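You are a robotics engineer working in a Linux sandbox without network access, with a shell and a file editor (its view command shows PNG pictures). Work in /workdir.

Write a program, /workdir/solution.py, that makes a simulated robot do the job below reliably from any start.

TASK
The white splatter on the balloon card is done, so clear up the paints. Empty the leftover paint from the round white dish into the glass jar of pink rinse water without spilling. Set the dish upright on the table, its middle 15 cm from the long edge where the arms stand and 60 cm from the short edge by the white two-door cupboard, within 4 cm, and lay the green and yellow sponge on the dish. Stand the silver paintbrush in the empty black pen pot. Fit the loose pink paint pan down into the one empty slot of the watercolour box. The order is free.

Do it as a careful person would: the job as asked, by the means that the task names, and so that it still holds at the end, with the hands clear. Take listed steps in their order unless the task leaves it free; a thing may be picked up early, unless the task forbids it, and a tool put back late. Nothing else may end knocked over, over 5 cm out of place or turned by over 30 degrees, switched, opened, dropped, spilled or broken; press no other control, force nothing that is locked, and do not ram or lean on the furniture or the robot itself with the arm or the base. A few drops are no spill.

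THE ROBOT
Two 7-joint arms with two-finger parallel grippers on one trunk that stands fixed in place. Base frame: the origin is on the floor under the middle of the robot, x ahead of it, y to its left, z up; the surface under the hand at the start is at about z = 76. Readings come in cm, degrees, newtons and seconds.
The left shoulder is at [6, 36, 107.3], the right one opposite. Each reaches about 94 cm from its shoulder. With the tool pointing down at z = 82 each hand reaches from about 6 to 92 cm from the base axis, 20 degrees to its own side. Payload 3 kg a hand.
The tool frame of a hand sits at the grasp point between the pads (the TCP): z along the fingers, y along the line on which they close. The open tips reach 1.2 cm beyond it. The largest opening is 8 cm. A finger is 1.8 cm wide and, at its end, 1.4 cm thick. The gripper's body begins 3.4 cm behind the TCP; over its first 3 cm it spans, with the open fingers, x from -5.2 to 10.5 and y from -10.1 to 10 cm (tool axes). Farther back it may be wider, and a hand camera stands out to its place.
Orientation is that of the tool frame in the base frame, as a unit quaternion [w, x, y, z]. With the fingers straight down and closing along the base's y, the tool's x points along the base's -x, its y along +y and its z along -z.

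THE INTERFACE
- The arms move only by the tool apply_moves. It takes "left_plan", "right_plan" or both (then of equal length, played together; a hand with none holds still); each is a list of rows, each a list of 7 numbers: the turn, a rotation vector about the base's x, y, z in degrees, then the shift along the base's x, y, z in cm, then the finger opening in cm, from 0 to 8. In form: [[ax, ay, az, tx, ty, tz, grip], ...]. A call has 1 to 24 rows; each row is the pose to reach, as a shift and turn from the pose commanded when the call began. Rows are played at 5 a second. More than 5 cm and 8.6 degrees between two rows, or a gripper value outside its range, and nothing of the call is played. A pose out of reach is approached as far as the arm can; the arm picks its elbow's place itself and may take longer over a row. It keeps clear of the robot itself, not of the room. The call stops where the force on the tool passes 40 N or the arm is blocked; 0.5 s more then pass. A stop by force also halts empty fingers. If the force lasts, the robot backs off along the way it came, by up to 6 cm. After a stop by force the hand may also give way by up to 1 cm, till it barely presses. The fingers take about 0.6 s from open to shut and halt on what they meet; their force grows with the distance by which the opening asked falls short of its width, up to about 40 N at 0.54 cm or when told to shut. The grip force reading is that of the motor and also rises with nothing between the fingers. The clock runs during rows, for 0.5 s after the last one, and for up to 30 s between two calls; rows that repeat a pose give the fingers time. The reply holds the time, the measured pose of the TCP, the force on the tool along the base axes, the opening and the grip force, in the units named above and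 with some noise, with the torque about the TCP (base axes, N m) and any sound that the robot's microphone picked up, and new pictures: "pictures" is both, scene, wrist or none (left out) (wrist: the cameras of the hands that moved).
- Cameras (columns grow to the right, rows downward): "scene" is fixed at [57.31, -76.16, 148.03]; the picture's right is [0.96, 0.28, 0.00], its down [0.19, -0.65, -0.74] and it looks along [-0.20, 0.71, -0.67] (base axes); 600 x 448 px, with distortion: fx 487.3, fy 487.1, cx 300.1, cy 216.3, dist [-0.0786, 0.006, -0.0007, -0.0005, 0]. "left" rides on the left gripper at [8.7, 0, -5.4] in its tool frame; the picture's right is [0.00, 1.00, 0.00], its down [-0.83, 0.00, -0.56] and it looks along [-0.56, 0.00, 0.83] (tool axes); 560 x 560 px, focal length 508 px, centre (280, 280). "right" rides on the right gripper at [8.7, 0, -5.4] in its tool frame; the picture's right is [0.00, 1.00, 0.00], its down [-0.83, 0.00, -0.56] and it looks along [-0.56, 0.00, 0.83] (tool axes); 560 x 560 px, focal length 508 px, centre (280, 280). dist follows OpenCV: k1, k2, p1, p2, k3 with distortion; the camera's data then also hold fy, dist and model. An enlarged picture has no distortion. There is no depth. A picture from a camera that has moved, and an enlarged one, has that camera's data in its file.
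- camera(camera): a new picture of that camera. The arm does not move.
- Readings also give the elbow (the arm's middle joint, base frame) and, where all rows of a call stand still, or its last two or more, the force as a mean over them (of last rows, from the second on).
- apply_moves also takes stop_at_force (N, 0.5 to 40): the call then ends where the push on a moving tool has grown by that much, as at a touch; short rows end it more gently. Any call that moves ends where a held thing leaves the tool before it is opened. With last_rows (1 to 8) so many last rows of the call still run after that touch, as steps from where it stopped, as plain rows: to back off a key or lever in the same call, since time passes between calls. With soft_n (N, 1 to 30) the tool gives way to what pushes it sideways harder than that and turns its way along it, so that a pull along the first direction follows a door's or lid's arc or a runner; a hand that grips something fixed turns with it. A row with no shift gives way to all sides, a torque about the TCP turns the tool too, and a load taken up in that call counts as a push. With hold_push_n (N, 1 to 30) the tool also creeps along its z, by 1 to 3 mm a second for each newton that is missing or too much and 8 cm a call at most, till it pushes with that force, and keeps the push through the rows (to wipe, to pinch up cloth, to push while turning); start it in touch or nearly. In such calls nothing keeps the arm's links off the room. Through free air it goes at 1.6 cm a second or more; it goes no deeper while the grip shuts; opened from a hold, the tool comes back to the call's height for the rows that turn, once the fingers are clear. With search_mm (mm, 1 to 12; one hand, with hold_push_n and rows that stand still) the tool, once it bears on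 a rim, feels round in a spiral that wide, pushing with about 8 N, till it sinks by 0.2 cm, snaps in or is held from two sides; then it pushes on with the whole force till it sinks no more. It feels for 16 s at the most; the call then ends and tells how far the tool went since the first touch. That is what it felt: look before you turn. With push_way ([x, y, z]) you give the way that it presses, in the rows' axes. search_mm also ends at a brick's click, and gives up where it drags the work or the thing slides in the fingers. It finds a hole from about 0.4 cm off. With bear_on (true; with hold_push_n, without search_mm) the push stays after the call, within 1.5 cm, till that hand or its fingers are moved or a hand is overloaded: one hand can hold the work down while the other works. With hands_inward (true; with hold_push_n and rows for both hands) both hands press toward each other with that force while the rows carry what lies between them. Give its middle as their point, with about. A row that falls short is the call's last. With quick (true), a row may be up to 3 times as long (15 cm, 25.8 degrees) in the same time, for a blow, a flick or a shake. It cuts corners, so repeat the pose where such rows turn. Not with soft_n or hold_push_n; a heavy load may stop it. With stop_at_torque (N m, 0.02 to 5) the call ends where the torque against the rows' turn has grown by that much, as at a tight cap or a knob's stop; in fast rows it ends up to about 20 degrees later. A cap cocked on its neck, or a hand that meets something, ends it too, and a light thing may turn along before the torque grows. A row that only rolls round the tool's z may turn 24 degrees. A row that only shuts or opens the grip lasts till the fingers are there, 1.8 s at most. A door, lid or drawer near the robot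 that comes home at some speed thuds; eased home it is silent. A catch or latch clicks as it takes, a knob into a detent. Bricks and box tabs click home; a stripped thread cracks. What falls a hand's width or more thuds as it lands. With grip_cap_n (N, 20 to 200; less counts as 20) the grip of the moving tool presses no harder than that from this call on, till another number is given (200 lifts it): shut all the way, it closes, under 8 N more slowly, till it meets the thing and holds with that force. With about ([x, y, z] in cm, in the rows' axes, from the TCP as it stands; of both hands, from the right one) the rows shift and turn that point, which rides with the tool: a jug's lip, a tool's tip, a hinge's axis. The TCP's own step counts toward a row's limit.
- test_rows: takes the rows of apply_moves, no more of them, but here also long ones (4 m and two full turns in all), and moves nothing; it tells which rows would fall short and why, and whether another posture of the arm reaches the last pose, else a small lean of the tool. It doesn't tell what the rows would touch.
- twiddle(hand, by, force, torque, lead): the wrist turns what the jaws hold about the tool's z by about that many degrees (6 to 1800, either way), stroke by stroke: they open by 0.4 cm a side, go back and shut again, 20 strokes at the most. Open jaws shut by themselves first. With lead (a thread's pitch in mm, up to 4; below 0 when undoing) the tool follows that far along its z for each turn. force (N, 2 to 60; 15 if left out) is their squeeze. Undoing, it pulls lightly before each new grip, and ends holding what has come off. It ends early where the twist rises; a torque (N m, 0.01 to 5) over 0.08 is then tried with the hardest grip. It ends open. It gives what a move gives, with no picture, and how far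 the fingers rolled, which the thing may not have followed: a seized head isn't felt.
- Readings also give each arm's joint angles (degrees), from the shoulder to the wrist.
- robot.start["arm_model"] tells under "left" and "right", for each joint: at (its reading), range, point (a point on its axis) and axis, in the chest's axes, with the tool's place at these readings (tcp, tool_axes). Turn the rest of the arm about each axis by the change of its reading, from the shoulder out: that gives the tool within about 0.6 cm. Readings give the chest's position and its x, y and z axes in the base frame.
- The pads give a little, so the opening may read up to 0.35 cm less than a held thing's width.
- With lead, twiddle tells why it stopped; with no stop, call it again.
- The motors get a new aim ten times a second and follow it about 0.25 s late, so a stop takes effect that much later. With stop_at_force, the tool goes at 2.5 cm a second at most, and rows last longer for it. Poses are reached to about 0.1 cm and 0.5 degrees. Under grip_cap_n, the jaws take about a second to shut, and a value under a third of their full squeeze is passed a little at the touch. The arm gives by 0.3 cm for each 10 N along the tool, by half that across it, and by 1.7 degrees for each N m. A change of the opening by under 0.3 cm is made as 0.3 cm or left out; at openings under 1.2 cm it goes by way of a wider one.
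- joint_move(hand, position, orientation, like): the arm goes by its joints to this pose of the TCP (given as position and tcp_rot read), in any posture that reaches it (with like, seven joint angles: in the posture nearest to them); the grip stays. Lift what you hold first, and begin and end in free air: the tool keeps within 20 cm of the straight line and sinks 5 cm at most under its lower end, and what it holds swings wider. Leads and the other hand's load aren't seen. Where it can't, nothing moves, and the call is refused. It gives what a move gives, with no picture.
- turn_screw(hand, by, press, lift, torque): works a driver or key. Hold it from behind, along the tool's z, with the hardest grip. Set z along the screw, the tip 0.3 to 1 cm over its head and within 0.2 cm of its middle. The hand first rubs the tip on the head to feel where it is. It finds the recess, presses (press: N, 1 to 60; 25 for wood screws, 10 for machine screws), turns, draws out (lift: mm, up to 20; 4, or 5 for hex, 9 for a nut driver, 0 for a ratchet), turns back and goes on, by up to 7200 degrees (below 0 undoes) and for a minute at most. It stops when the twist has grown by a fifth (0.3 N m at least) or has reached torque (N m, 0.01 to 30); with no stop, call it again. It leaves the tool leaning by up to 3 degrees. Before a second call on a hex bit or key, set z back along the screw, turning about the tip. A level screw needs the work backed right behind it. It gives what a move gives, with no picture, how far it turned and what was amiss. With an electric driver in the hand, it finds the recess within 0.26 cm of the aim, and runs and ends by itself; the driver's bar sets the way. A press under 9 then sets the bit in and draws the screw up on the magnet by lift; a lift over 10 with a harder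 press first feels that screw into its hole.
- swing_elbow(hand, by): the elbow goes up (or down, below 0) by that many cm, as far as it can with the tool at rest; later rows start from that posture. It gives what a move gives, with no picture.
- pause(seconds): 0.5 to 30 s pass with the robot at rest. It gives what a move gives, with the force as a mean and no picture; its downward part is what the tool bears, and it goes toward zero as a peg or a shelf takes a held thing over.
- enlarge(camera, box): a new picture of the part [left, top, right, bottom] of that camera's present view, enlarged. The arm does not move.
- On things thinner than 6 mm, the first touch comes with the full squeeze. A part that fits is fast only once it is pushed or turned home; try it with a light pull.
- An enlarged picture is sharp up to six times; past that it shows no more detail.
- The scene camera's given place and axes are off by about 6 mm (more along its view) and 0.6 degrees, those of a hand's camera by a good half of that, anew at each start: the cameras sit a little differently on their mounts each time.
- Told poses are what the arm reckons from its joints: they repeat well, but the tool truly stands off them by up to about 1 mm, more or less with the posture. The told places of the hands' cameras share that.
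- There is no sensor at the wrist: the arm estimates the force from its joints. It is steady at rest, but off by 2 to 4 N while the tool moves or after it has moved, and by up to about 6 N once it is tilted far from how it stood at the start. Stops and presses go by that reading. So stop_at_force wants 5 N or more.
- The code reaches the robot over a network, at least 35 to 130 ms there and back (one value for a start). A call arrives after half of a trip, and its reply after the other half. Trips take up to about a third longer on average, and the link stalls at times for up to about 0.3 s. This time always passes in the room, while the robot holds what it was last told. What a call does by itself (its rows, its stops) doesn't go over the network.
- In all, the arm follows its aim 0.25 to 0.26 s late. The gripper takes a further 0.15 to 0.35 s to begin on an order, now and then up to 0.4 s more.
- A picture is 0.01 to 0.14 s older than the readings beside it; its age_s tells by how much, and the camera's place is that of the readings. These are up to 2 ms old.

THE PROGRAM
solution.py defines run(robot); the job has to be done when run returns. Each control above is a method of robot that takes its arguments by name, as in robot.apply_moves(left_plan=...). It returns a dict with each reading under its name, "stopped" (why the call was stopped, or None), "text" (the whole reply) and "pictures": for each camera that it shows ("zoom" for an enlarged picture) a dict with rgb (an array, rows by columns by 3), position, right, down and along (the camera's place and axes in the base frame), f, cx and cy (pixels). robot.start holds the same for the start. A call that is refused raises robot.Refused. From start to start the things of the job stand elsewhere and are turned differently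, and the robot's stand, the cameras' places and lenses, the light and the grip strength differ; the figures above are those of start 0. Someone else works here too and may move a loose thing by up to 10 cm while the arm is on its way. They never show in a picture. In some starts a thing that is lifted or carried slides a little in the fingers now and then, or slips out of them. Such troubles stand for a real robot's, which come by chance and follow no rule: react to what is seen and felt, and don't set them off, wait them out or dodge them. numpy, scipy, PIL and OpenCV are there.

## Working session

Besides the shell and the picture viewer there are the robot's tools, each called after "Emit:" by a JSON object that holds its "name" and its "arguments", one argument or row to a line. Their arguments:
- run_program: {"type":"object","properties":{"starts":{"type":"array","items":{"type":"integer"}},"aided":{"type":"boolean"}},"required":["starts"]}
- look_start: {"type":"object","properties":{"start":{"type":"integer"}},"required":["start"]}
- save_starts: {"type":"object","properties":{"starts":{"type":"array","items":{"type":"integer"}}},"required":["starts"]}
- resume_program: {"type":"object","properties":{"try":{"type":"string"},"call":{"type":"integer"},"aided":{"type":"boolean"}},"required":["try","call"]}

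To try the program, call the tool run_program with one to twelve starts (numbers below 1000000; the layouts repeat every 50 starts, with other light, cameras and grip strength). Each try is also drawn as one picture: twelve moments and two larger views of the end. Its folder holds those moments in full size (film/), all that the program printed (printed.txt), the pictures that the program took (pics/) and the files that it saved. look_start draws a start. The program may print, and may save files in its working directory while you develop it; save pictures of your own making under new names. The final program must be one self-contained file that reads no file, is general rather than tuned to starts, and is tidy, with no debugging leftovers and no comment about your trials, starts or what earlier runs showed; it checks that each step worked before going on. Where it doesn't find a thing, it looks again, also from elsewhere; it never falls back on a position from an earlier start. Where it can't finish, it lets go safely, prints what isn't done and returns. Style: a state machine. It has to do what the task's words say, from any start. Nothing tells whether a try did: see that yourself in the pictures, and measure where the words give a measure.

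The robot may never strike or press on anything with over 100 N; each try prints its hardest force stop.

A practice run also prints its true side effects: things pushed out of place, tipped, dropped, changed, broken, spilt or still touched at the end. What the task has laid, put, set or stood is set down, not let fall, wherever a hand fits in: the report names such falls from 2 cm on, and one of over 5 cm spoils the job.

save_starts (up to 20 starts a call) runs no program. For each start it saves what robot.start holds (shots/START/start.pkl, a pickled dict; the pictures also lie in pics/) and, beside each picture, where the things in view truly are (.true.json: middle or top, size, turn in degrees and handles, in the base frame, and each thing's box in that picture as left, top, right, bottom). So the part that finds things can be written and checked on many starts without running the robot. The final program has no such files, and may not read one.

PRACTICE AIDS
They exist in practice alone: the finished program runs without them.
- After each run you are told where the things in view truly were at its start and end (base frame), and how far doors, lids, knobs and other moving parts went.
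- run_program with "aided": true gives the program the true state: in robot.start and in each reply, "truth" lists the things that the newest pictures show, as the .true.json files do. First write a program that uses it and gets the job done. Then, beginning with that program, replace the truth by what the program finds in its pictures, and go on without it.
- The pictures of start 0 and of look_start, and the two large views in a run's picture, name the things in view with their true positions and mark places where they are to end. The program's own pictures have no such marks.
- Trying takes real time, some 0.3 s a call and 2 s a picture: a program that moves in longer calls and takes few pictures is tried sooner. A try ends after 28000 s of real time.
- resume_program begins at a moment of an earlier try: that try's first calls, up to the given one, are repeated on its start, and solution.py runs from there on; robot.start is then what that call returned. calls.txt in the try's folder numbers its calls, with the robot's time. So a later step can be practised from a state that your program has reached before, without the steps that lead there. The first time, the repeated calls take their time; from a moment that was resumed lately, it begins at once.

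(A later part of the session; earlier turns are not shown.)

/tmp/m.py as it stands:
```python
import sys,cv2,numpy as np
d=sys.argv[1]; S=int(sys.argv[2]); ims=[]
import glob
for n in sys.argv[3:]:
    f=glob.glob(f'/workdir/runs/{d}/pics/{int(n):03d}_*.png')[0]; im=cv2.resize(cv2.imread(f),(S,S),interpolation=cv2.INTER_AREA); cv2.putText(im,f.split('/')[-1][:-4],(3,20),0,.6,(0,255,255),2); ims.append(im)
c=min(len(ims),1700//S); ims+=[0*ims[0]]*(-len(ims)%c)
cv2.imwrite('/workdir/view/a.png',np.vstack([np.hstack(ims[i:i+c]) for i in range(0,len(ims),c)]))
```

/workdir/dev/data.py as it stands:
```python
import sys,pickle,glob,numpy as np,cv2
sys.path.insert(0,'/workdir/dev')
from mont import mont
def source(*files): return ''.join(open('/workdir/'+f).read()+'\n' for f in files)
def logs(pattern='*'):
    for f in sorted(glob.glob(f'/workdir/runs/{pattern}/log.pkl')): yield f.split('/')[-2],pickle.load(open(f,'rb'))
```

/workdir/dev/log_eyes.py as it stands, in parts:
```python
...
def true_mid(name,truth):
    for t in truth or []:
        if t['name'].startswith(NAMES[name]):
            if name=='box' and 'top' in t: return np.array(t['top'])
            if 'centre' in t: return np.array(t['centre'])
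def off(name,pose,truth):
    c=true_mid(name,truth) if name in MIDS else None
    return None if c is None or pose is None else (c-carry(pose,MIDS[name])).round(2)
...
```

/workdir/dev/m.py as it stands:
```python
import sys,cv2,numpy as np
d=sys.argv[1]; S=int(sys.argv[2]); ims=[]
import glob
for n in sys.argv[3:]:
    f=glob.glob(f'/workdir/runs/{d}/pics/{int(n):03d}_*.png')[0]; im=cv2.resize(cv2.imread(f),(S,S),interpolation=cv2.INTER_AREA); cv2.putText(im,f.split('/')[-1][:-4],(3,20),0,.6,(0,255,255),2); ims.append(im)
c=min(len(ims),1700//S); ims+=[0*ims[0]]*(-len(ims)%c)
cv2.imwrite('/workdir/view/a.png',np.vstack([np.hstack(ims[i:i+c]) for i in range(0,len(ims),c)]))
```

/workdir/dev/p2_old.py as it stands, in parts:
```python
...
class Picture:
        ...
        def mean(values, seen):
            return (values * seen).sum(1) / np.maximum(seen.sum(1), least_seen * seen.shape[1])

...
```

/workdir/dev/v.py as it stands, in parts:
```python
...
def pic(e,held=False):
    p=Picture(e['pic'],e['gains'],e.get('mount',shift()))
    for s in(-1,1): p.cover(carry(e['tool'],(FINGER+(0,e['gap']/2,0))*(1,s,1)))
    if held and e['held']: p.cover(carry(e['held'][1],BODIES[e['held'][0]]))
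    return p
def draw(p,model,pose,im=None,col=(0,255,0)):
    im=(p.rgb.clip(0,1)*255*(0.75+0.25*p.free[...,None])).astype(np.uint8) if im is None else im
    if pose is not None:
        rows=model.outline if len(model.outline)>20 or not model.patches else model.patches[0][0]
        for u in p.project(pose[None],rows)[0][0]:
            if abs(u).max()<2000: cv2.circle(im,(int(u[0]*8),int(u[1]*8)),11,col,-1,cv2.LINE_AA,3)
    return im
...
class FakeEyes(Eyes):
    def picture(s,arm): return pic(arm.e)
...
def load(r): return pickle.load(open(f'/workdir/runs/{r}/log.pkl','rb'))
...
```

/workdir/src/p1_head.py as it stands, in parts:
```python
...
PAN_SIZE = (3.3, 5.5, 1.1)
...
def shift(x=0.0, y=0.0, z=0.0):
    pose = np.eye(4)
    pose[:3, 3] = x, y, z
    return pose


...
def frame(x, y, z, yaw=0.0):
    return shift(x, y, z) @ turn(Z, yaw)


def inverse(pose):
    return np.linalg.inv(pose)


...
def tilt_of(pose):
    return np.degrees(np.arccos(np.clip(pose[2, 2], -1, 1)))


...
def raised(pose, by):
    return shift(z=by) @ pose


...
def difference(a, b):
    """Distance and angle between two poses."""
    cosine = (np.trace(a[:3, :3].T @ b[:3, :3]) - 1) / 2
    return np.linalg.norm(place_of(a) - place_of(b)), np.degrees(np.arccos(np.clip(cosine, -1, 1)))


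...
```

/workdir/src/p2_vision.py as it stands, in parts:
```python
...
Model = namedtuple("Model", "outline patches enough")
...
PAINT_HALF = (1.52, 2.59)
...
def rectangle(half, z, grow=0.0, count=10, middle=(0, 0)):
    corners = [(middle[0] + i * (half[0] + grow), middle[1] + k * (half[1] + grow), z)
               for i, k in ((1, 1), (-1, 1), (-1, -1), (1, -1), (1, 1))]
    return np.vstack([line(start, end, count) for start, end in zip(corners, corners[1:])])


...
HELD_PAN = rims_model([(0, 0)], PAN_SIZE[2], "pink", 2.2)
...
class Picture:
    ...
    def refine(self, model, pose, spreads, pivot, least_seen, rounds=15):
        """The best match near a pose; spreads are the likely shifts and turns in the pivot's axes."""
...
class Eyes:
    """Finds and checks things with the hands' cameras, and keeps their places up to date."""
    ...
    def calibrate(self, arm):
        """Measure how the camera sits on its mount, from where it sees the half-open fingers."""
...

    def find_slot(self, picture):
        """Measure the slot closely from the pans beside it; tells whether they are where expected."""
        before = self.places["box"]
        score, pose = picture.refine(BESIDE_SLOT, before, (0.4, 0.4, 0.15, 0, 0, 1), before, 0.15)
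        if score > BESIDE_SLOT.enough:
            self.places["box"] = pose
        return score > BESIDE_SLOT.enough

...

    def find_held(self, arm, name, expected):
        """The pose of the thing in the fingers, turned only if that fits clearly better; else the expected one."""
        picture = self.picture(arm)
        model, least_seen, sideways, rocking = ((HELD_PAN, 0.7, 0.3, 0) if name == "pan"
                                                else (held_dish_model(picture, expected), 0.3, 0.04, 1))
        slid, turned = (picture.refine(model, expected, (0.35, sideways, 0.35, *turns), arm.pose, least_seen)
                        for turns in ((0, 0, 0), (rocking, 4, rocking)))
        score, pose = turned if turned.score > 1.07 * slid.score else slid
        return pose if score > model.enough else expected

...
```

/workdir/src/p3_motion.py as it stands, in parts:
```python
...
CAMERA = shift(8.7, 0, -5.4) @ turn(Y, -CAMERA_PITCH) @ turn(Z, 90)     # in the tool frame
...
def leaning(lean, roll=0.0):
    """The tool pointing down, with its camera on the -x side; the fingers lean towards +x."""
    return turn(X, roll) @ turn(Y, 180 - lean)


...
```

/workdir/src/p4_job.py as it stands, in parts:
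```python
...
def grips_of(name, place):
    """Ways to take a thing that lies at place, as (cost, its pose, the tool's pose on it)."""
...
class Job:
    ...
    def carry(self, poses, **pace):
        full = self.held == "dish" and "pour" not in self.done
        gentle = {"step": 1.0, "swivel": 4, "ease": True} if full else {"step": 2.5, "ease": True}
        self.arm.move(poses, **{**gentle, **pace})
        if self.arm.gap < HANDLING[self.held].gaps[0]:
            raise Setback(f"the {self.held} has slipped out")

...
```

```bash
cd /workdir && export OMP_NUM_THREADS=1 OPENBLAS_NUM_THREADS=1 && cat > dev/zstats.py <<'E'
from v import *
rows=[]
for r,L in logs(sys.argv[1]):
    out=[]
    for i,e in enumerate(L):
        for n,name,res in e['notes']:
            if n=='find_slot' and res and e['held']:
                pose=[f[2] for f in e['fits'] if f[0]=='slot'][-1]
                out.append('S%+.2f'%(pose[2,3]-77.95)); rows.append(('S',pose[2,3]-77.95))
            if n=='find_held' and name=='pan':
                g=inverse(res)@e['tool']
                tip=carry(g,[(a,0,1.2) for a in(-.9,.9)])[:,2].min()
                d=off('pan',res,e['truth'])
                out.append('tip%.2f(%s)'%(tip,'-' if d is None else '%+.2f'%d[2])); 
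                if d is not None: rows.append(('H',d[2]))
        if e['held'] and e['held'][0]!='pan': break
    m=[e['mount'][:3,3] for e in L if e['held']][0]
    print(r[2:].replace('_start','s'),'m%+.1f'%m[2],' '.join(out[:8]))
for k in 'SH':
    a=np.array([v for n,v in rows if n==k]); print(k,len(a),a.mean(),a.std(),np.percentile(a,[0,5,50,95,100]))
E
cd dev && python3 zstats.py '03[1-7]*'
```

```text
1s116 m-0.2 tip0.55(-0.02) tip0.48(-0.04) tip0.49(+0.01) S+0.03 tip0.45(-0.03) tip0.51(-0.02)
1s120 m-0.1 tip0.59(+0.06) tip0.47(+0.03) S-0.03 tip0.51(+0.06) tip0.51(+0.03)
1s154 m+0.5 tip0.55(-0.11) tip0.55(-0.11) S+0.03 tip0.55(-0.02) tip0.52(-0.05)
1s155 m+0.5 tip0.55(+0.03) tip0.58(-0.04) S+0.01 tip0.56(+0.01) tip0.58(+0.04)
1s156 m-0.0 tip0.52(+0.00) tip0.50(-0.07) tip0.53(-0.00) tip0.54(-0.01) S-0.01 tip0.52(-0.05) tip0.56(-0.04)
1s157 m-0.8 tip0.69(+0.22) tip0.57(+0.08) S-0.05 tip0.56(+0.02) tip0.55(-0.01)
1s158 m-0.0 tip0.58(-0.03) tip0.60(+0.09) S-0.06 tip0.62(+0.03) tip0.62(+0.10)
1s159 m-0.4 tip0.57(+0.07) tip0.55(+0.02) S-0.02 tip0.57(-0.02) tip0.64(-0.01)
1s160 m-0.2 tip0.59(-0.05) tip0.55(-0.07) S+0.05 tip0.53(-0.06) tip0.51(-0.06)
1s161 m+0.5 tip0.61(+0.04) tip0.61(+0.01) S-0.05 tip0.60(+0.11) tip0.61(+0.06)
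1s162 m-0.6 tip0.67(+0.12) tip0.62(+0.12) S-0.11 tip0.67(+0.12) tip0.65(+0.15)
1s27 m-1.1 
2s163 m+0.3 tip0.59(+0.08) tip0.65(-0.06) S+0.05 tip0.64(-0.08) tip0.71(-0.02)
2s164 m-0.0 tip0.50(-0.04) tip0.62(+0.01) S-0.06 tip0.65(+0.08) tip0.65(+0.05)
2s165 m-0.1 tip0.58(+0.03) tip0.54(-0.06) S+0.04 tip0.54(-0.02) tip0.55(+0.04)
2s166 m-0.5 tip0.50(-0.01) tip0.72(-0.10) S+0.04 tip0.82(-0.08) tip0.82(-0.00)
2s167 m+0.0 tip0.58(+0.09) tip0.62(+0.09) S-0.10 tip0.59(+0.06) tip0.58(+0.06)
2s168 m+0.3 tip0.51(-0.09) tip0.55(-0.01) S+0.02 tip0.59(+0.00) tip0.53(-0.03)
2s169 m-0.3 tip0.51(-0.03) tip0.48(-0.08) S-0.02 tip0.47(-0.00) tip0.48(-0.06)
2s170 m-0.3 tip0.52(-0.00) tip0.56(-0.03) S+0.01 tip0.55(-0.01) tip0.54(-0.02)
2s171 m-0.0 tip0.49(+0.00) tip0.50(-0.02) S-0.02 tip0.45(-0.07) tip0.45(-0.10)
2s172 m-0.1 tip0.53(-0.04) tip0.63(-0.03) S+0.02 tip0.67(+0.00) tip0.66(+0.00)
2s173 m+0.1 tip0.50(-0.01) tip0.48(-0.06) S+0.04 tip0.49(-0.02) tip0.47(-0.11)
2s27 m-0.2 tip0.52(+0.04) tip0.51(-0.03) S-0.03 tip0.52(+0.01) tip0.53(+0.06)
4s120 m+0.1 tip0.69(+0.12) tip0.58(+0.01) S-0.03 tip0.58(+0.03) tip1.03(+0.55)
4s165 m-0.1 tip0.66(+0.10) tip0.51(-0.03) S-0.03 tip0.55(-0.03) tip0.59(+0.00)
4s174 m-0.2 tip0.45(-0.04) tip0.47(-0.10) S+0.07 tip0.48(-0.06) tip0.47(-0.07)
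4s175 m+0.1 tip0.47(-0.11) tip0.43(-0.13) S+0.04 tip0.47(-0.08) tip0.44(-0.11)
4s176 m-0.3 tip0.52(-0.06) tip0.52(+0.02) S-0.03 tip0.48(-0.04) tip0.48(-0.05)
4s177 m-0.5 tip0.58(-0.06) tip0.66(-0.08) S-0.06 tip0.67(+0.00) tip0.60(-0.12)
4s178 m+0.1 tip0.52(+0.00) tip0.54(+0.01) S-0.02 tip0.51(-0.07) tip0.55(-0.03)
4s179 m-0.1 tip0.59(+0.06) tip0.45(-0.05) S-0.02 tip0.63(+0.05) tip0.67(+0.07)
4s200 m-0.1 tip0.53(+0.07) tip0.52(-0.06) S-0.06 tip0.55(-0.02) tip0.55(-0.02)
4s201 m+0.3 tip0.64(+0.06) tip0.60(-0.00) S-0.04 tip0.58(+0.01) tip0.64(+0.05)
4s202 m+0.1 tip0.52(+0.02) tip0.55(+0.03) S-0.04 tip0.52(+0.01) tip0.50(-0.09)
4s203 m-0.3 tip0.59(-0.08) tip0.56(-0.05) S+0.03 tip0.56(-0.09) tip0.52(-0.02)
6s33 m-0.1 tip0.46(-0.11) tip0.52(-0.03) S+0.01 tip0.53(-0.03) tip0.51(-0.01)
S 36 -0.010535335741348857 0.04338888888797112 [-0.11 -0.07 -0.02  0.05  0.07]
H 147 -0.003877551020408164 0.07694373754727539 [-0.13 -0.11 -0.01  0.11  0.55]
```

```bash
cd /workdir && ls runs/035_start33/pics | grep png | head -24 | tr '\n' ' '; python3 dev/m.py 035_start33 420 29 47 54 59 61 62 2>&1 | tail -1
```

```text
000_left.png 000_right.png 000_scene.png 007_left.png 010_left.png 013_left.png 017_left.png 020_left.png 029_right.png 032_right.png 036_right.png 045_right.png 047_right.png 054_right.png 059_right.png 060_left.png 061_right.png 063_right.png 064_right.png 070_right.png 078_right.png 114_left.png 124_right.png 160_left.png IndexError: list index out of range
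```

```bash
cd /workdir && python3 dev/m.py 035_start33 420 29 54 59 61 63 64 70 78; grep -h "" runs/035_start33/pics/0{54,59,61,63,64,70}_right.json | cut -c1-200
```

```text
{"position": [32.66, -35.65, 89.63], "right": [-0.9989, 0.0478, -0.0057], "down": [0.0464, 0.9863, 0.1579], "along": [0.0131, 0.1574, -0.9875], "f": 507.9, "cx": 280.0, "cy": 280.0, "age_s": 0.023}
{"position": [76.57, -2.36, 94.15], "right": [0.491, -0.8711, -0.0059], "down": [-0.8591, -0.4854, 0.1622], "along": [-0.1441, -0.0745, -0.9868], "f": 507.9, "cx": 280.0, "cy": 280.0, "age_s": 0.027}
{"position": [76.57, -2.37, 94.15], "right": [0.4908, -0.8712, -0.006], "down": [-0.8593, -0.4851, 0.1622], "along": [-0.1442, -0.0745, -0.9868], "f": 507.9, "cx": 280.0, "cy": 280.0, "age_s": 0.049}
{"position": [83.4, -2.43, 89.85], "right": [0.4998, -0.8661, 0.0017], "down": [-0.8547, -0.493, 0.1628], "along": [-0.1402, -0.0828, -0.9867], "f": 507.9, "cx": 280.0, "cy": 280.0, "age_s": 0.035}
{"position": [83.41, -2.44, 89.85], "right": [0.4997, -0.8662, 0.0015], "down": [-0.8547, -0.4929, 0.1629], "along": [-0.1403, -0.0827, -0.9867], "f": 507.9, "cx": 280.0, "cy": 280.0, "age_s": 0.02}
{"position": [83.22, -2.39, 88.79], "right": [0.4954, -0.8686, 0.0032], "down": [-0.8584, -0.489, 0.1548], "along": [-0.1329, -0.0794, -0.9879], "f": 507.9, "cx": 280.0, "cy": 280.0, "age_s": 0.043}
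```

View /workdir/view/a.png

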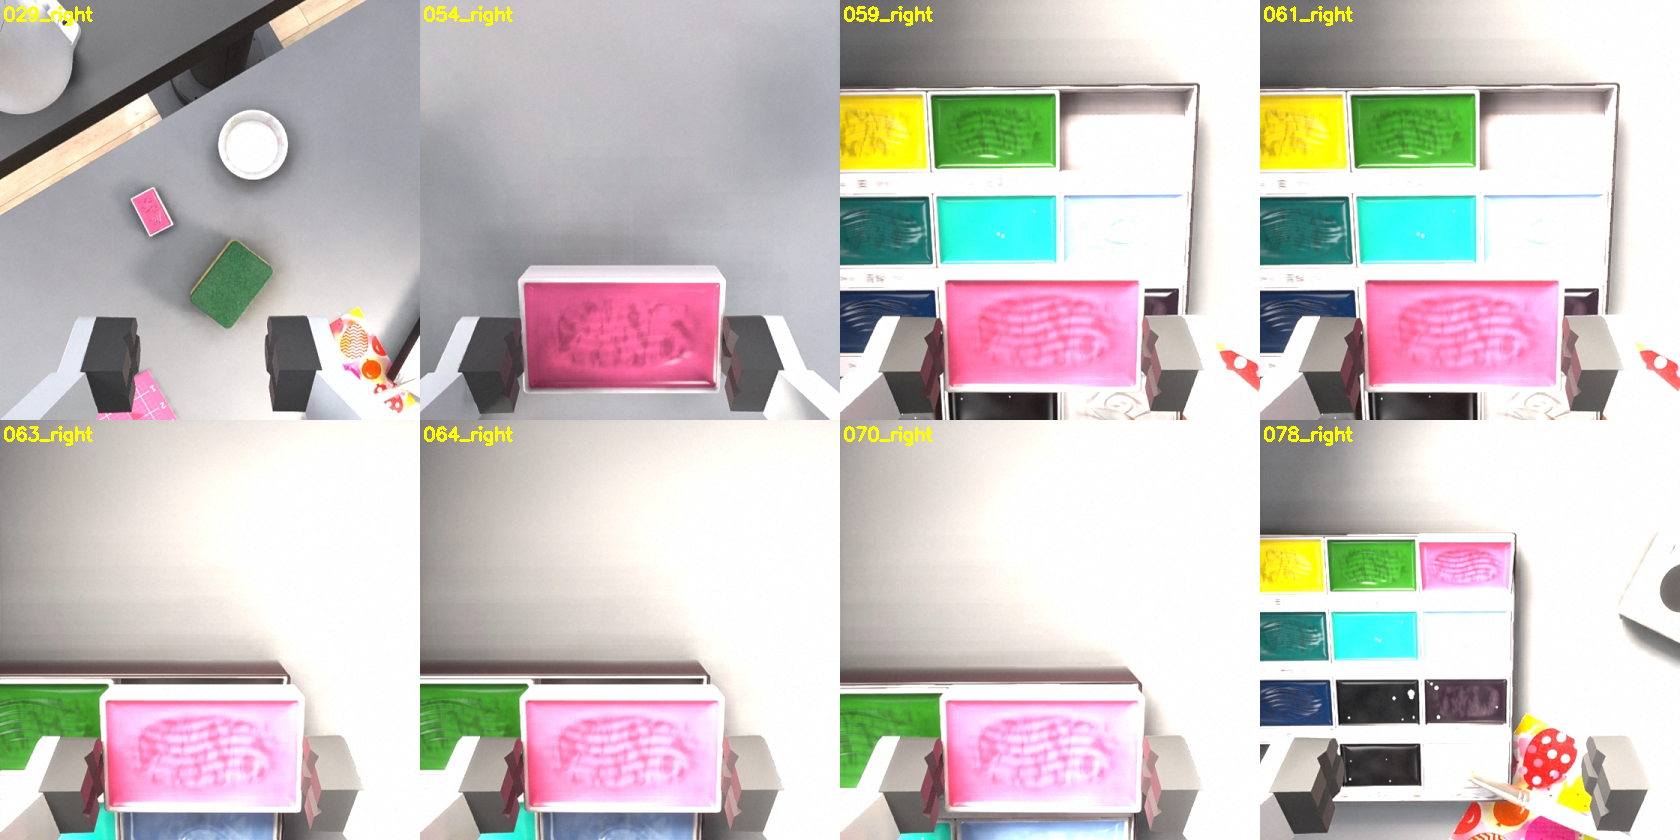

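```bash
cd /workdir/dev && export OMP_NUM_THREADS=1 OPENBLAS_NUM_THREADS=1 && cat > r33.py <<'E'
from v import *
import json
def shot(d,n,cam='right'):
    j=json.load(open(f'/workdir/runs/{d}/pics/{n:03d}_{cam}.json')); j['rgb']=cv2.imread(f'/workdir/runs/{d}/pics/{n:03d}_{cam}.png')[...,::-1].copy(); return j
class L:
    def call(s,*a,**k): return {'pictures':{'right':s.shot}}
class A:
    name='right'; dazzled=False
l=L(); ey=Eyes(l,{}); a=A()
def at(n,gap):
    l.shot=shot('035_start33',n); c=shift(*l.shot['position']); c[:3,:3]=np.column_stack([l.shot[k] for k in('right','down','along')]); a.pose=c@inverse(CAMERA); a.gap=gap
if __name__=='__main__':
  at(29,3.5); ey.calibrate(a); print(ey.mounts['right'][:3,3])
  grip=[g for c,s,g in grips_of('pan',shift())][0] if 0 else None
  g=frame(-0.012*25,0,0,180)@leaning(-25); grip=raised(g,.55-carry(g,[(x,0,1.2) for x in(-.9,.9)])[:,2].min())
  ims=[]
  for n in (54,59,63,70):
    at(n,5.3); e=a.pose@inverse(grip); p=ey.picture(a)
    for t in((0,0,0),(0,4,0)):
        s,q=p.refine(HELD_PAN,e,(.35,.3,.35,*t),a.pose,.7); print(n,round(s,2),(inverse(e)@q)[:3,3],round(tilt_of(inverse(e)@q),1))
    q=ey.find_held(a,'pan',e); grip=inverse(q)@a.pose; print('  tip',carry(grip,[(x,0,1.2) for x in(-.9,.9)])[:,2].min(), q[:3,3])
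    ims.append(draw(p,HELD_PAN,q)[300:,60:500])
  cv2.imwrite('/workdir/view/a.png',cv2.resize(np.vstack([np.hstack(ims[:2]),np.hstack(ims[2:])]),None,fx=1.8,fy=1.8)[...,::-1])
E
python3 r33.py
```

```text
[ 0.21  0.23 -0.14]
54 3.19 [0.08 0.   0.07] 0.0
54 3.19 [0.09 0.   0.07] 0.1
  tip 0.484741204917988 [ 32.97 -30.46  79.1 ]
59 3.07 [ 0.04  0.   -0.12] 0.0
59 3.07 [ 0.05 -0.   -0.11] 0.3
  tip 0.6066790601134289 [72.   -4.86 83.52]
63 2.35 [-0.15  0.11 -0.37] 0.0
63 2.38 [-0.24  0.14 -0.46] 1.9
  tip 0.9729705707470591 [78.7  -5.03 78.85]
70 2.18 [-0.01  0.01 -0.02] 0.0
70 2.22 [-0.1   0.04 -0.15] 1.7
  tip 0.9729705707470588 [78.6  -4.94 77.75]
```

View /workdir/view/a.png

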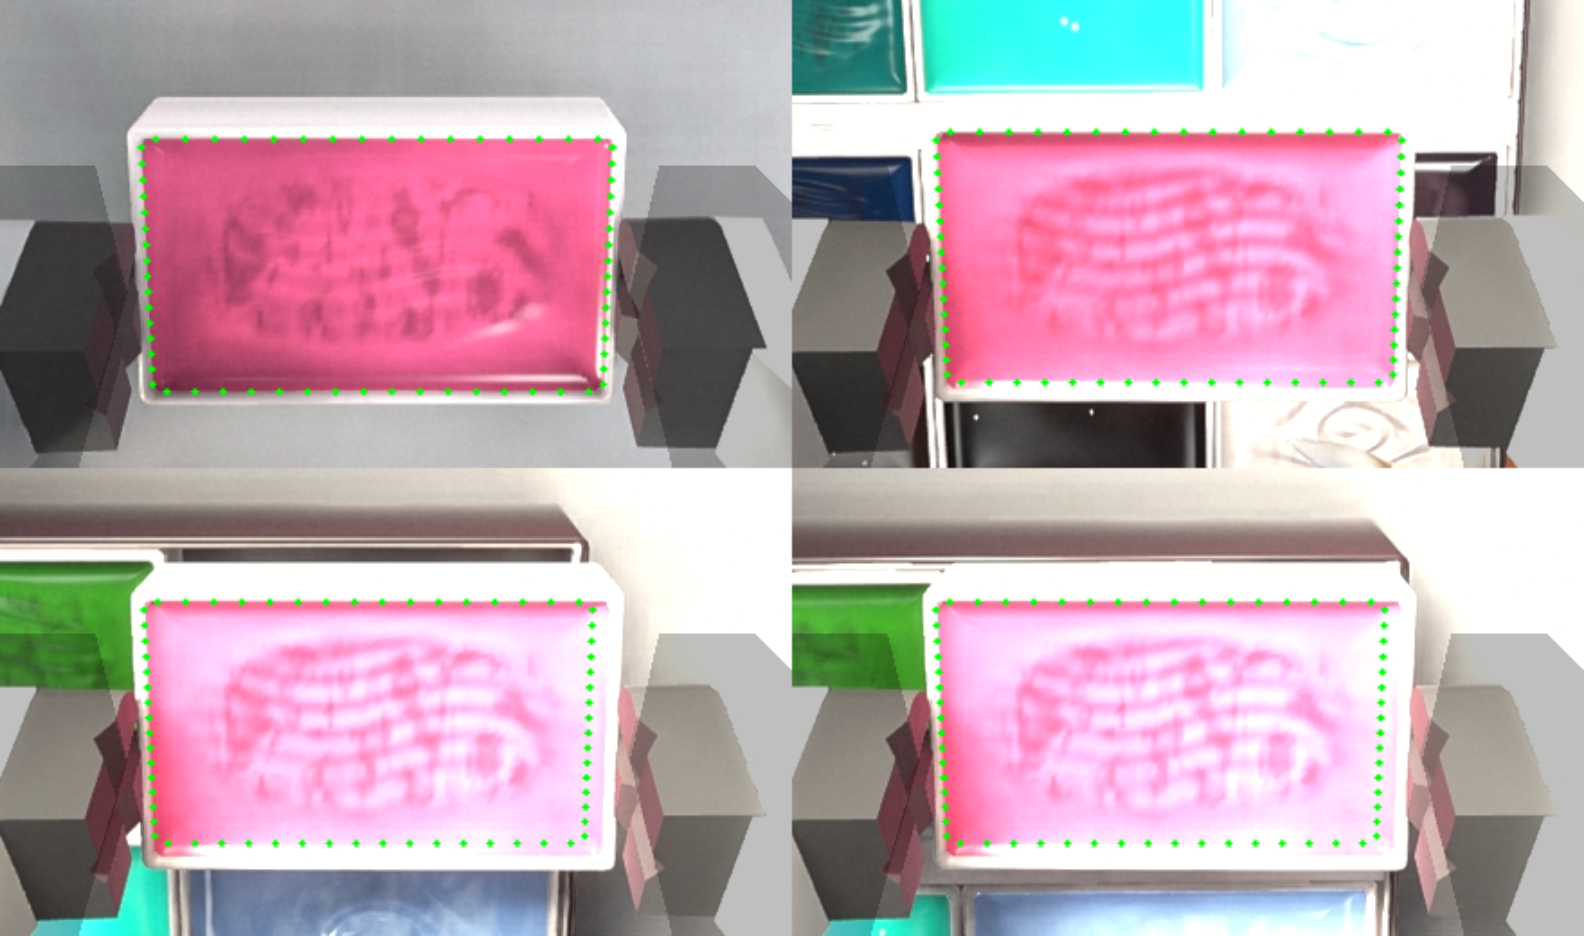

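```bash
cd /workdir/dev && export OMP_NUM_THREADS=1 OPENBLAS_NUM_THREADS=1 && cat > heldset.py <<'E'
from v import *
S=[]
for r,L in logs('*'):
    if int(r[:3])<20 or 'mount' not in L[0]: continue
    for i,e in enumerate(L):
        if any(n[0]=='find_held' and n[1]=='pan' for n in e['notes']) and true_mid('pan',e['truth']) is not None:
            q={k:e[k] for k in('pic','tool','gap','arm','truth','held','gains','mount')}; q['tag']=r[1:].replace('_start','s')+'#%d'%i
            ok,b=cv2.imencode('.png',q['pic']['rgb']); q['pic']={**q['pic'],'rgb':b}; S.append(q)
pickle.dump(S,open('/workdir/dev/held.pkl','wb')); print(len(S))
E
time python3 heldset.py
cat > heldtest.py <<'E'
from v import *
import r33
S=pickle.load(open('/workdir/dev/held.pkl','rb'))
base=HELD_PAN
def variant(w,g=0.07): return Model(base.outline,base.patches+[(rectangle(PAINT_HALF,PAN_SIZE[2],g,8),'pink',-w)],0)
V={'base':base,'p1':variant(1),'p2':variant(2),'p2g.09':variant(2,.09)}
r33.at(29,3.5); r33.ey.calibrate(r33.a)
g=frame(-0.012*25,0,0,180)@leaning(-25); grip=raised(g,.55-carry(g,[(x,0,1.2) for x in(-.9,.9)])[:,2].min())
for n in(54,59,63,64,70):
    r33.at(n,5.3); p=r33.ey.picture(r33.a); e=r33.a.pose@inverse(grip)
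    print(n,[(k,round(s,2),(inverse(e)@q)[:3,3].round(2)) for k,m in V.items() for s,q in[p.refine(m,e,(.35,.3,.35,0,0,0),r33.a.pose,.7)]])
R={k:[] for k in V}
for e in S[int(sys.argv[1])::2]:
    e['pic']['rgb']=cv2.imdecode(e['pic']['rgb'],1); p=pic(e); e['pic']=None
    for k,m in V.items():
        s,q=p.refine(m,e['held'][1],(.35,.3,.35,0,0,0),e['tool'],.7); R[k].append((np.linalg.norm(off('pan',q,e['truth'])),s,e['tag'],off('pan',q,e['truth'])[2]))
for k,a in R.items():
    d=np.array([x[0] for x in a]); z=np.array([x[3] for x in a]); print(k,len(a),'med %.3f zmean %.3f zstd %.3f'%(np.median(d),z.mean(),z.std()),'score',np.percentile([x[1] for x in a],[0,1,5,50]).round(2),' '.join('%.2f/%.2f(%s)'%x[:3] for x in sorted(a)[::-1][:8]))
E
(python3 heldtest.py 0 > /tmp/h0.txt &  python3 heldtest.py 1 > /tmp/h1.txt; wait); cat /tmp/h0.txt; tail -4 /tmp/h1.txt
```

```text
489
54 [('base', 3.19, array([0.08, 0.  , 0.07])), ('p1', 3.11, array([0.08, 0.  , 0.07])), ('p2', 3.02, array([0.08, 0.  , 0.07])), ('p2g.09', 3.12, array([0.08, 0.  , 0.06]))]
59 [('base', 3.07, array([ 0.12,  0.  , -0.06])), ('p1', 2.96, array([ 0.12,  0.  , -0.06])), ('p2', 2.86, array([ 0.13,  0.  , -0.04])), ('p2g.09', 2.95, array([ 0.12,  0.  , -0.05]))]
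63 [('base', 2.35, array([-0.03,  0.12, -0.42])), ('p1', 2.23, array([ 0.11,  0.  , -0.03])), ('p2', 2.15, array([ 0.11,  0.  , -0.03])), ('p2g.09', 2.23, array([ 0.11,  0.  , -0.03]))]
64 [('base', 2.49, array([ 0.11,  0.01, -0.08])), ('p1', 2.31, array([ 0.11,  0.  , -0.02])), ('p2', 2.22, array([ 0.11,  0.  , -0.02])), ('p2g.09', 2.3, array([ 0.11,  0.  , -0.03]))]
70 [('base', 2.18, array([-0.04,  0.12, -0.44])), ('p1', 2.0, array([-0.04,  0.12, -0.43])), ('p2', 1.91, array([ 0.11,  0.  , -0.03])), ('p2g.09', 1.98, array([ 0.11,  0.  , -0.03]))]
base 245 med 0.124 zmean -0.012 zstd 0.077 score [2.04 2.47 2.69 3.08] 0.72/2.04(30s120#16) 0.72/2.24(34s120#16) 0.35/2.77(30s118#19) 0.33/3.25(30s118#14) 0.32/3.23(21s13#9) 0.30/2.87(34s202#16) 0.30/3.30(23s56#10) 0.30/2.97(23s56#19)
p1 245 med 0.126 zmean -0.017 zstd 0.075 score [1.91 2.36 2.56 2.94] 0.71/2.06(34s120#16) 0.70/1.91(30s120#16) 0.35/2.73(30s118#19) 0.33/3.18(30s118#14) 0.32/3.08(23s56#10) 0.30/2.83(34s202#16) 0.30/2.87(23s56#19) 0.29/2.89(23s56#15)
p2 245 med 0.126 zmean -0.029 zstd 0.093 score [1.78 2.07 2.39 2.85] 0.77/2.63(32s172#14) 0.69/2.31(21s19#16) 0.68/1.78(30s120#16) 0.62/2.03(32s166#16) 0.51/2.48(32s163#16) 0.35/2.69(30s118#19) 0.33/3.12(30s118#14) 0.32/2.97(23s56#10)
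p2g.09 245 med 0.125 zmean -0.019 zstd 0.074 score [1.84 2.17 2.48 2.95] 0.70/1.84(30s120#16) 0.63/2.16(32s166#16) 0.35/2.74(30s118#19) 0.33/3.19(30s118#14) 0.31/3.13(23s56#10) 0.31/2.86(23s56#19) 0.30/2.83(34s202#16) 0.29/2.88(23s56#15)
base 244 med 0.121 zmean -0.011 zstd 0.075 score [1.34 2.48 2.76 3.1 ] 0.70/1.78(34s120#14) 0.51/1.34(30s120#14) 0.43/3.08(26s102#15) 0.34/2.94(23s56#13) 0.33/3.14(23s56#16) 0.30/2.76(29s102#20) 0.29/2.78(30s118#17) 0.29/2.79(34s202#14)
p1 244 med 0.122 zmean -0.016 zstd 0.067 score [1.28 2.38 2.59 2.96] 0.69/1.68(34s120#14) 0.50/1.28(30s120#14) 0.34/2.86(23s56#13) 0.33/3.03(23s56#16) 0.30/2.65(29s102#20) 0.29/2.73(30s118#17) 0.29/3.25(30s118#13) 0.28/2.72(34s202#14)
p2 244 med 0.122 zmean -0.029 zstd 0.108 score [1.22 2.23 2.45 2.86] 0.95/2.50(32s163#14) 0.90/2.21(32s166#14) 0.80/2.53(32s170#16) 0.66/2.29(24s68#10) 0.50/1.22(30s120#14) 0.47/1.56(34s120#14) 0.34/2.77(23s56#13) 0.33/2.95(23s56#16)
p2g.09 244 med 0.122 zmean -0.023 zstd 0.098 score [1.28 2.23 2.53 2.95] 0.95/2.52(32s163#14) 0.80/2.59(32s170#16) 0.65/2.33(24s68#10) 0.50/1.28(30s120#14) 0.43/1.62(34s120#14) 0.34/2.85(23s56#13) 0.33/3.02(23s56#16) 0.30/2.63(29s102#20)
real	0m9.894s
user	0m6.624s
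sys	0m2.468s
```

```bash
cd /workdir/dev && export OMP_NUM_THREADS=1 OPENBLAS_NUM_THREADS=1 && cat > heldtest.py <<'E'
from v import *
import r33
S=pickle.load(open('/workdir/dev/held.pkl','rb'))
m=HELD_PAN
r33.at(29,3.5); r33.ey.calibrate(r33.a)
g=frame(-0.012*25,0,0,180)@leaning(-25); grip=raised(g,.55-carry(g,[(x,0,1.2) for x in(-.9,.9)])[:,2].min())
for n in(54,59,63,64,70):
    r33.at(n,5.3); p=r33.ey.picture(r33.a); e=r33.a.pose@inverse(grip)
    s,q=p.refine(m,e,(.35,.3,.35,0,0,0),r33.a.pose,.7); s0=p.refine(m,e,(0,)*6,r33.a.pose,.7,1).score; s1=p.refine(m,e,(.03,.01,.03,0,0,0),r33.a.pose,.7,4).score
    print(n,round(s,2),round(s0,2),round(s1,2),(inverse(e)@q)[:3,3].round(2))
    if n<60: grip=inverse(q)@r33.a.pose
R=[]
for e in S:
    e['pic']['rgb']=cv2.imdecode(e['pic']['rgb'],1); p=pic(e); e['pic']=None; x=e['held'][1]
    s,q=p.refine(m,x,(.35,.3,.35,0,0,0),e['tool'],.7); s0=p.refine(m,x,(0,)*6,e['tool'],.7,1).score
    R.append((s/max(s0,.1),s,np.linalg.norm(off('pan',x,e['truth'])),np.linalg.norm(off('pan',q,e['truth'])),difference(x,q)[0],e['tag']))
R=np.array(R,dtype=object)
for lo,hi in((0,1.03),(1.03,1.07),(1.07,1.15),(1.15,1.3),(1.3,1.6),(1.6,99)):
    a=R[(R[:,0]>=lo)&(R[:,0]<hi)]; print(lo,hi,len(a),'still %.3f slid %.3f moved %.3f max %.2f'%(a[:,2].mean(),a[:,3].mean(),a[:,4].mean(),a[:,4].max()))
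for r in sorted(R.tolist(),key=lambda r:r[2]-r[3])[:8]: print('worse',np.round(r[:5],2),r[5])
for r in sorted(R.tolist(),key=lambda r:r[3]-r[2])[:12]: print('better',np.round(r[:5],2),r[5])
E
python3 heldtest.py
```

```text
54 3.19 3.01 3.19 [0.08 0.   0.07]
59 3.07 2.21 3.05 [ 0.04  0.   -0.12]
63 2.35 2.39 2.32 [-0.15  0.11 -0.37]
64 2.34 2.48 2.4 [-0.13  0.1  -0.31]
70 2.18 2.11 2.06 [-0.16  0.11 -0.38]
0 1.03 148 still 0.136 slid 0.140 moved 0.035 max 0.08
1.03 1.07 79 still 0.130 slid 0.132 moved 0.051 max 0.16
1.07 1.15 84 still 0.137 slid 0.149 moved 0.073 max 0.53
1.15 1.3 64 still 0.118 slid 0.131 moved 0.085 max 0.20
1.3 1.6 73 still 0.122 slid 0.131 moved 0.128 max 0.46
1.6 99 41 still 0.152 slid 0.157 moved 0.174 max 0.54
worse [1.09 2.04 0.25 0.72 0.53] 30s120#16
worse [1.08 2.24 0.25 0.72 0.5 ] 34s120#16
worse [1.75 1.78 0.26 0.7  0.54] 34s120#14
worse [1.46 3.08 0.08 0.43 0.46] 26s102#15
worse [1.12 1.34 0.23 0.51 0.34] 30s120#14
worse [1.38 3.23 0.07 0.32 0.29] 21s13#9
worse [2.1  3.08 0.07 0.28 0.24] 24s65#11
worse [1.87 3.1  0.03 0.17 0.18] 34s201#10
better [1.44 3.26 0.32 0.1  0.24] 24s63#10
better [1.57 3.22 0.28 0.06 0.28] 21s13#10
better [2.09 2.86 0.28 0.08 0.23] 24s68#10
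better [1.72 3.1  0.38 0.18 0.22] 23s58#10
better [1.42 3.17 0.27 0.09 0.21] 31s120#11
better [1.73 3.18 0.18 0.   0.18] 30s128#13
better [1.77 3.15 0.16 0.01 0.15] 29s150#14
better [2.13 3.21 0.24 0.1  0.32] 24s65#12
better [1.42 2.81 0.16 0.03 0.14] 25s70#14
better [1.6  3.29 0.14 0.02 0.13] 21s0#10
better [1.29 3.15 0.2  0.09 0.14] 25s71#14
better [1.17 3.22 0.13 0.02 0.13] 30s119#11<string>:390: RuntimeWarning: divide by zero encountered in log2
```

```bash
cd /workdir && ls runs/035_start39/pics | grep png | head -12 | tr '\n' ' '; python3 dev/m.py 035_start39 800 $(ls runs/035_start39/pics | grep png | sed -n '8p;11p' | cut -c1-3); python3 - <<'E'
import json,glob
for f in glob.glob('/workdir/shots/0/pics/*scene.true.json')+glob.glob('/workdir/shots/0/*scene.true.json'):
    for t in json.load(open(f))['things'] if isinstance(json.load(open(f)),dict) else json.load(open(f)): print({k:v for k,v in t.items() if k!='box'})
E
```

```text
000_left.png 000_right.png 000_scene.png 010_left.png 012_left.png 016_left.png 019_left.png 023_left.png 032_right.png 034_right.png 039_right.png 043_right.png {'name': 'rose paint pan', 'centre': [29.1, -35.0, 76.6], 'size': [5.5, 3.3, 1.1], 'yaw': 38.0, 'tilt': 0, 'foot_top_z': [76.0, 77.1]}
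{'name': 'slot of the rose pan in the watercolour box', 'top': [73.6, -10.0, 76.8], 'size': [5.5, 3.3], 'yaw': -60.0}
{'name': 'mixing dish', 'centre': [22.2, -9.5, 77.4], 'size': [8.6, 8.4, 2.7], 'yaw': 9.0, 'tilt': 0, 'foot_top_z': [76.0, 78.7]}
{'name': 'rinsing jar', 'centre': [37.2, 32.7, 81.0], 'size': [8.6, 8.6, 10.0], 'yaw': 161.0, 'tilt': 0, 'foot_top_z': [76.0, 86.0]}
{'name': 'craft table', 'top': [62.0, -25.0, 76.0], 'size': [160.0, 82.0], 'yaw': -90.0}
{'name': 'round paintbrush', 'centre': [62.6, -25.1, 77.7], 'size': [21.3, 1.1, 1.1], 'yaw': 90.0, 'tilt': 10, 'foot_top_z': [75.6, 79.8]}
{'name': 'pen pot', 'top': [36.5, 11.5, 76.4], 'size': [5.5, 5.5], 'yaw': -89.0}
{'name': 'sponge', 'centre': [23.8, -22.3, 77.6], 'corners': [[27.8, -18.7, 76.3], [22.0, -17.2, 76.3], [19.8, -25.9, 77.7], [25.6, -27.4, 76.3]], 'top_z': 79.2}
{'name': 'pen pot', 'centre': [36.5, 11.5, 80.9], 'size': [8.0, 8.0, 9.8], 'yaw': -89.0, 'tilt': 0, 'foot_top_z': [76.0, 85.8]}
{'name': 'cobalt paint pan', 'centre': [55.4, 4.9, 77.3], 'size': [5.5, 3.3, 1.1], 'yaw': -60.0, 'tilt': 0, 'foot_top_z': [76.8, 77.9]}
{'name': 'ochre paint pan', 'centre': [51.7, 2.8, 77.3], 'size': [5.5, 3.3, 1.1], 'yaw': -60.0, 'tilt': 0, 'foot_top_z': [76.8, 77.9]}
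{'name': 'olive paint pan', 'centre': [59.0, 7.0, 77.3], 'size': [5.5, 3.3, 1.1], 'yaw': -60.0, 'tilt': 0, 'foot_top_z': [76.8, 77.9]}
{'name': 'crimson paint pan', 'centre': [62.7, 9.1, 77.3], 'size': [5.5, 3.3, 1.1], 'yaw': -60.0, 'tilt': 0, 'foot_top_z': [76.8, 77.9]}
{'name': 'violet paint pan', 'centre': [58.1, 0.1, 77.4], 'size': [5.5, 3.3, 1.1], 'yaw': -60.0, 'tilt': 0, 'foot_top_z': [76.8, 77.9]}
{'name': 'rust paint pan', 'centre': [54.4, -2.0, 77.4], 'size': [5.5, 3.3, 1.1], 'yaw': -60.0, 'tilt': 0, 'foot_top_z': [76.8, 77.9]}
{'name': 'pine paint pan', 'centre': [61.7, 2.2, 77.4], 'size': [5.5, 3.3, 1.1], 'yaw': -60.0, 'tilt': 0, 'foot_top_z': [76.8, 77.9]}
```

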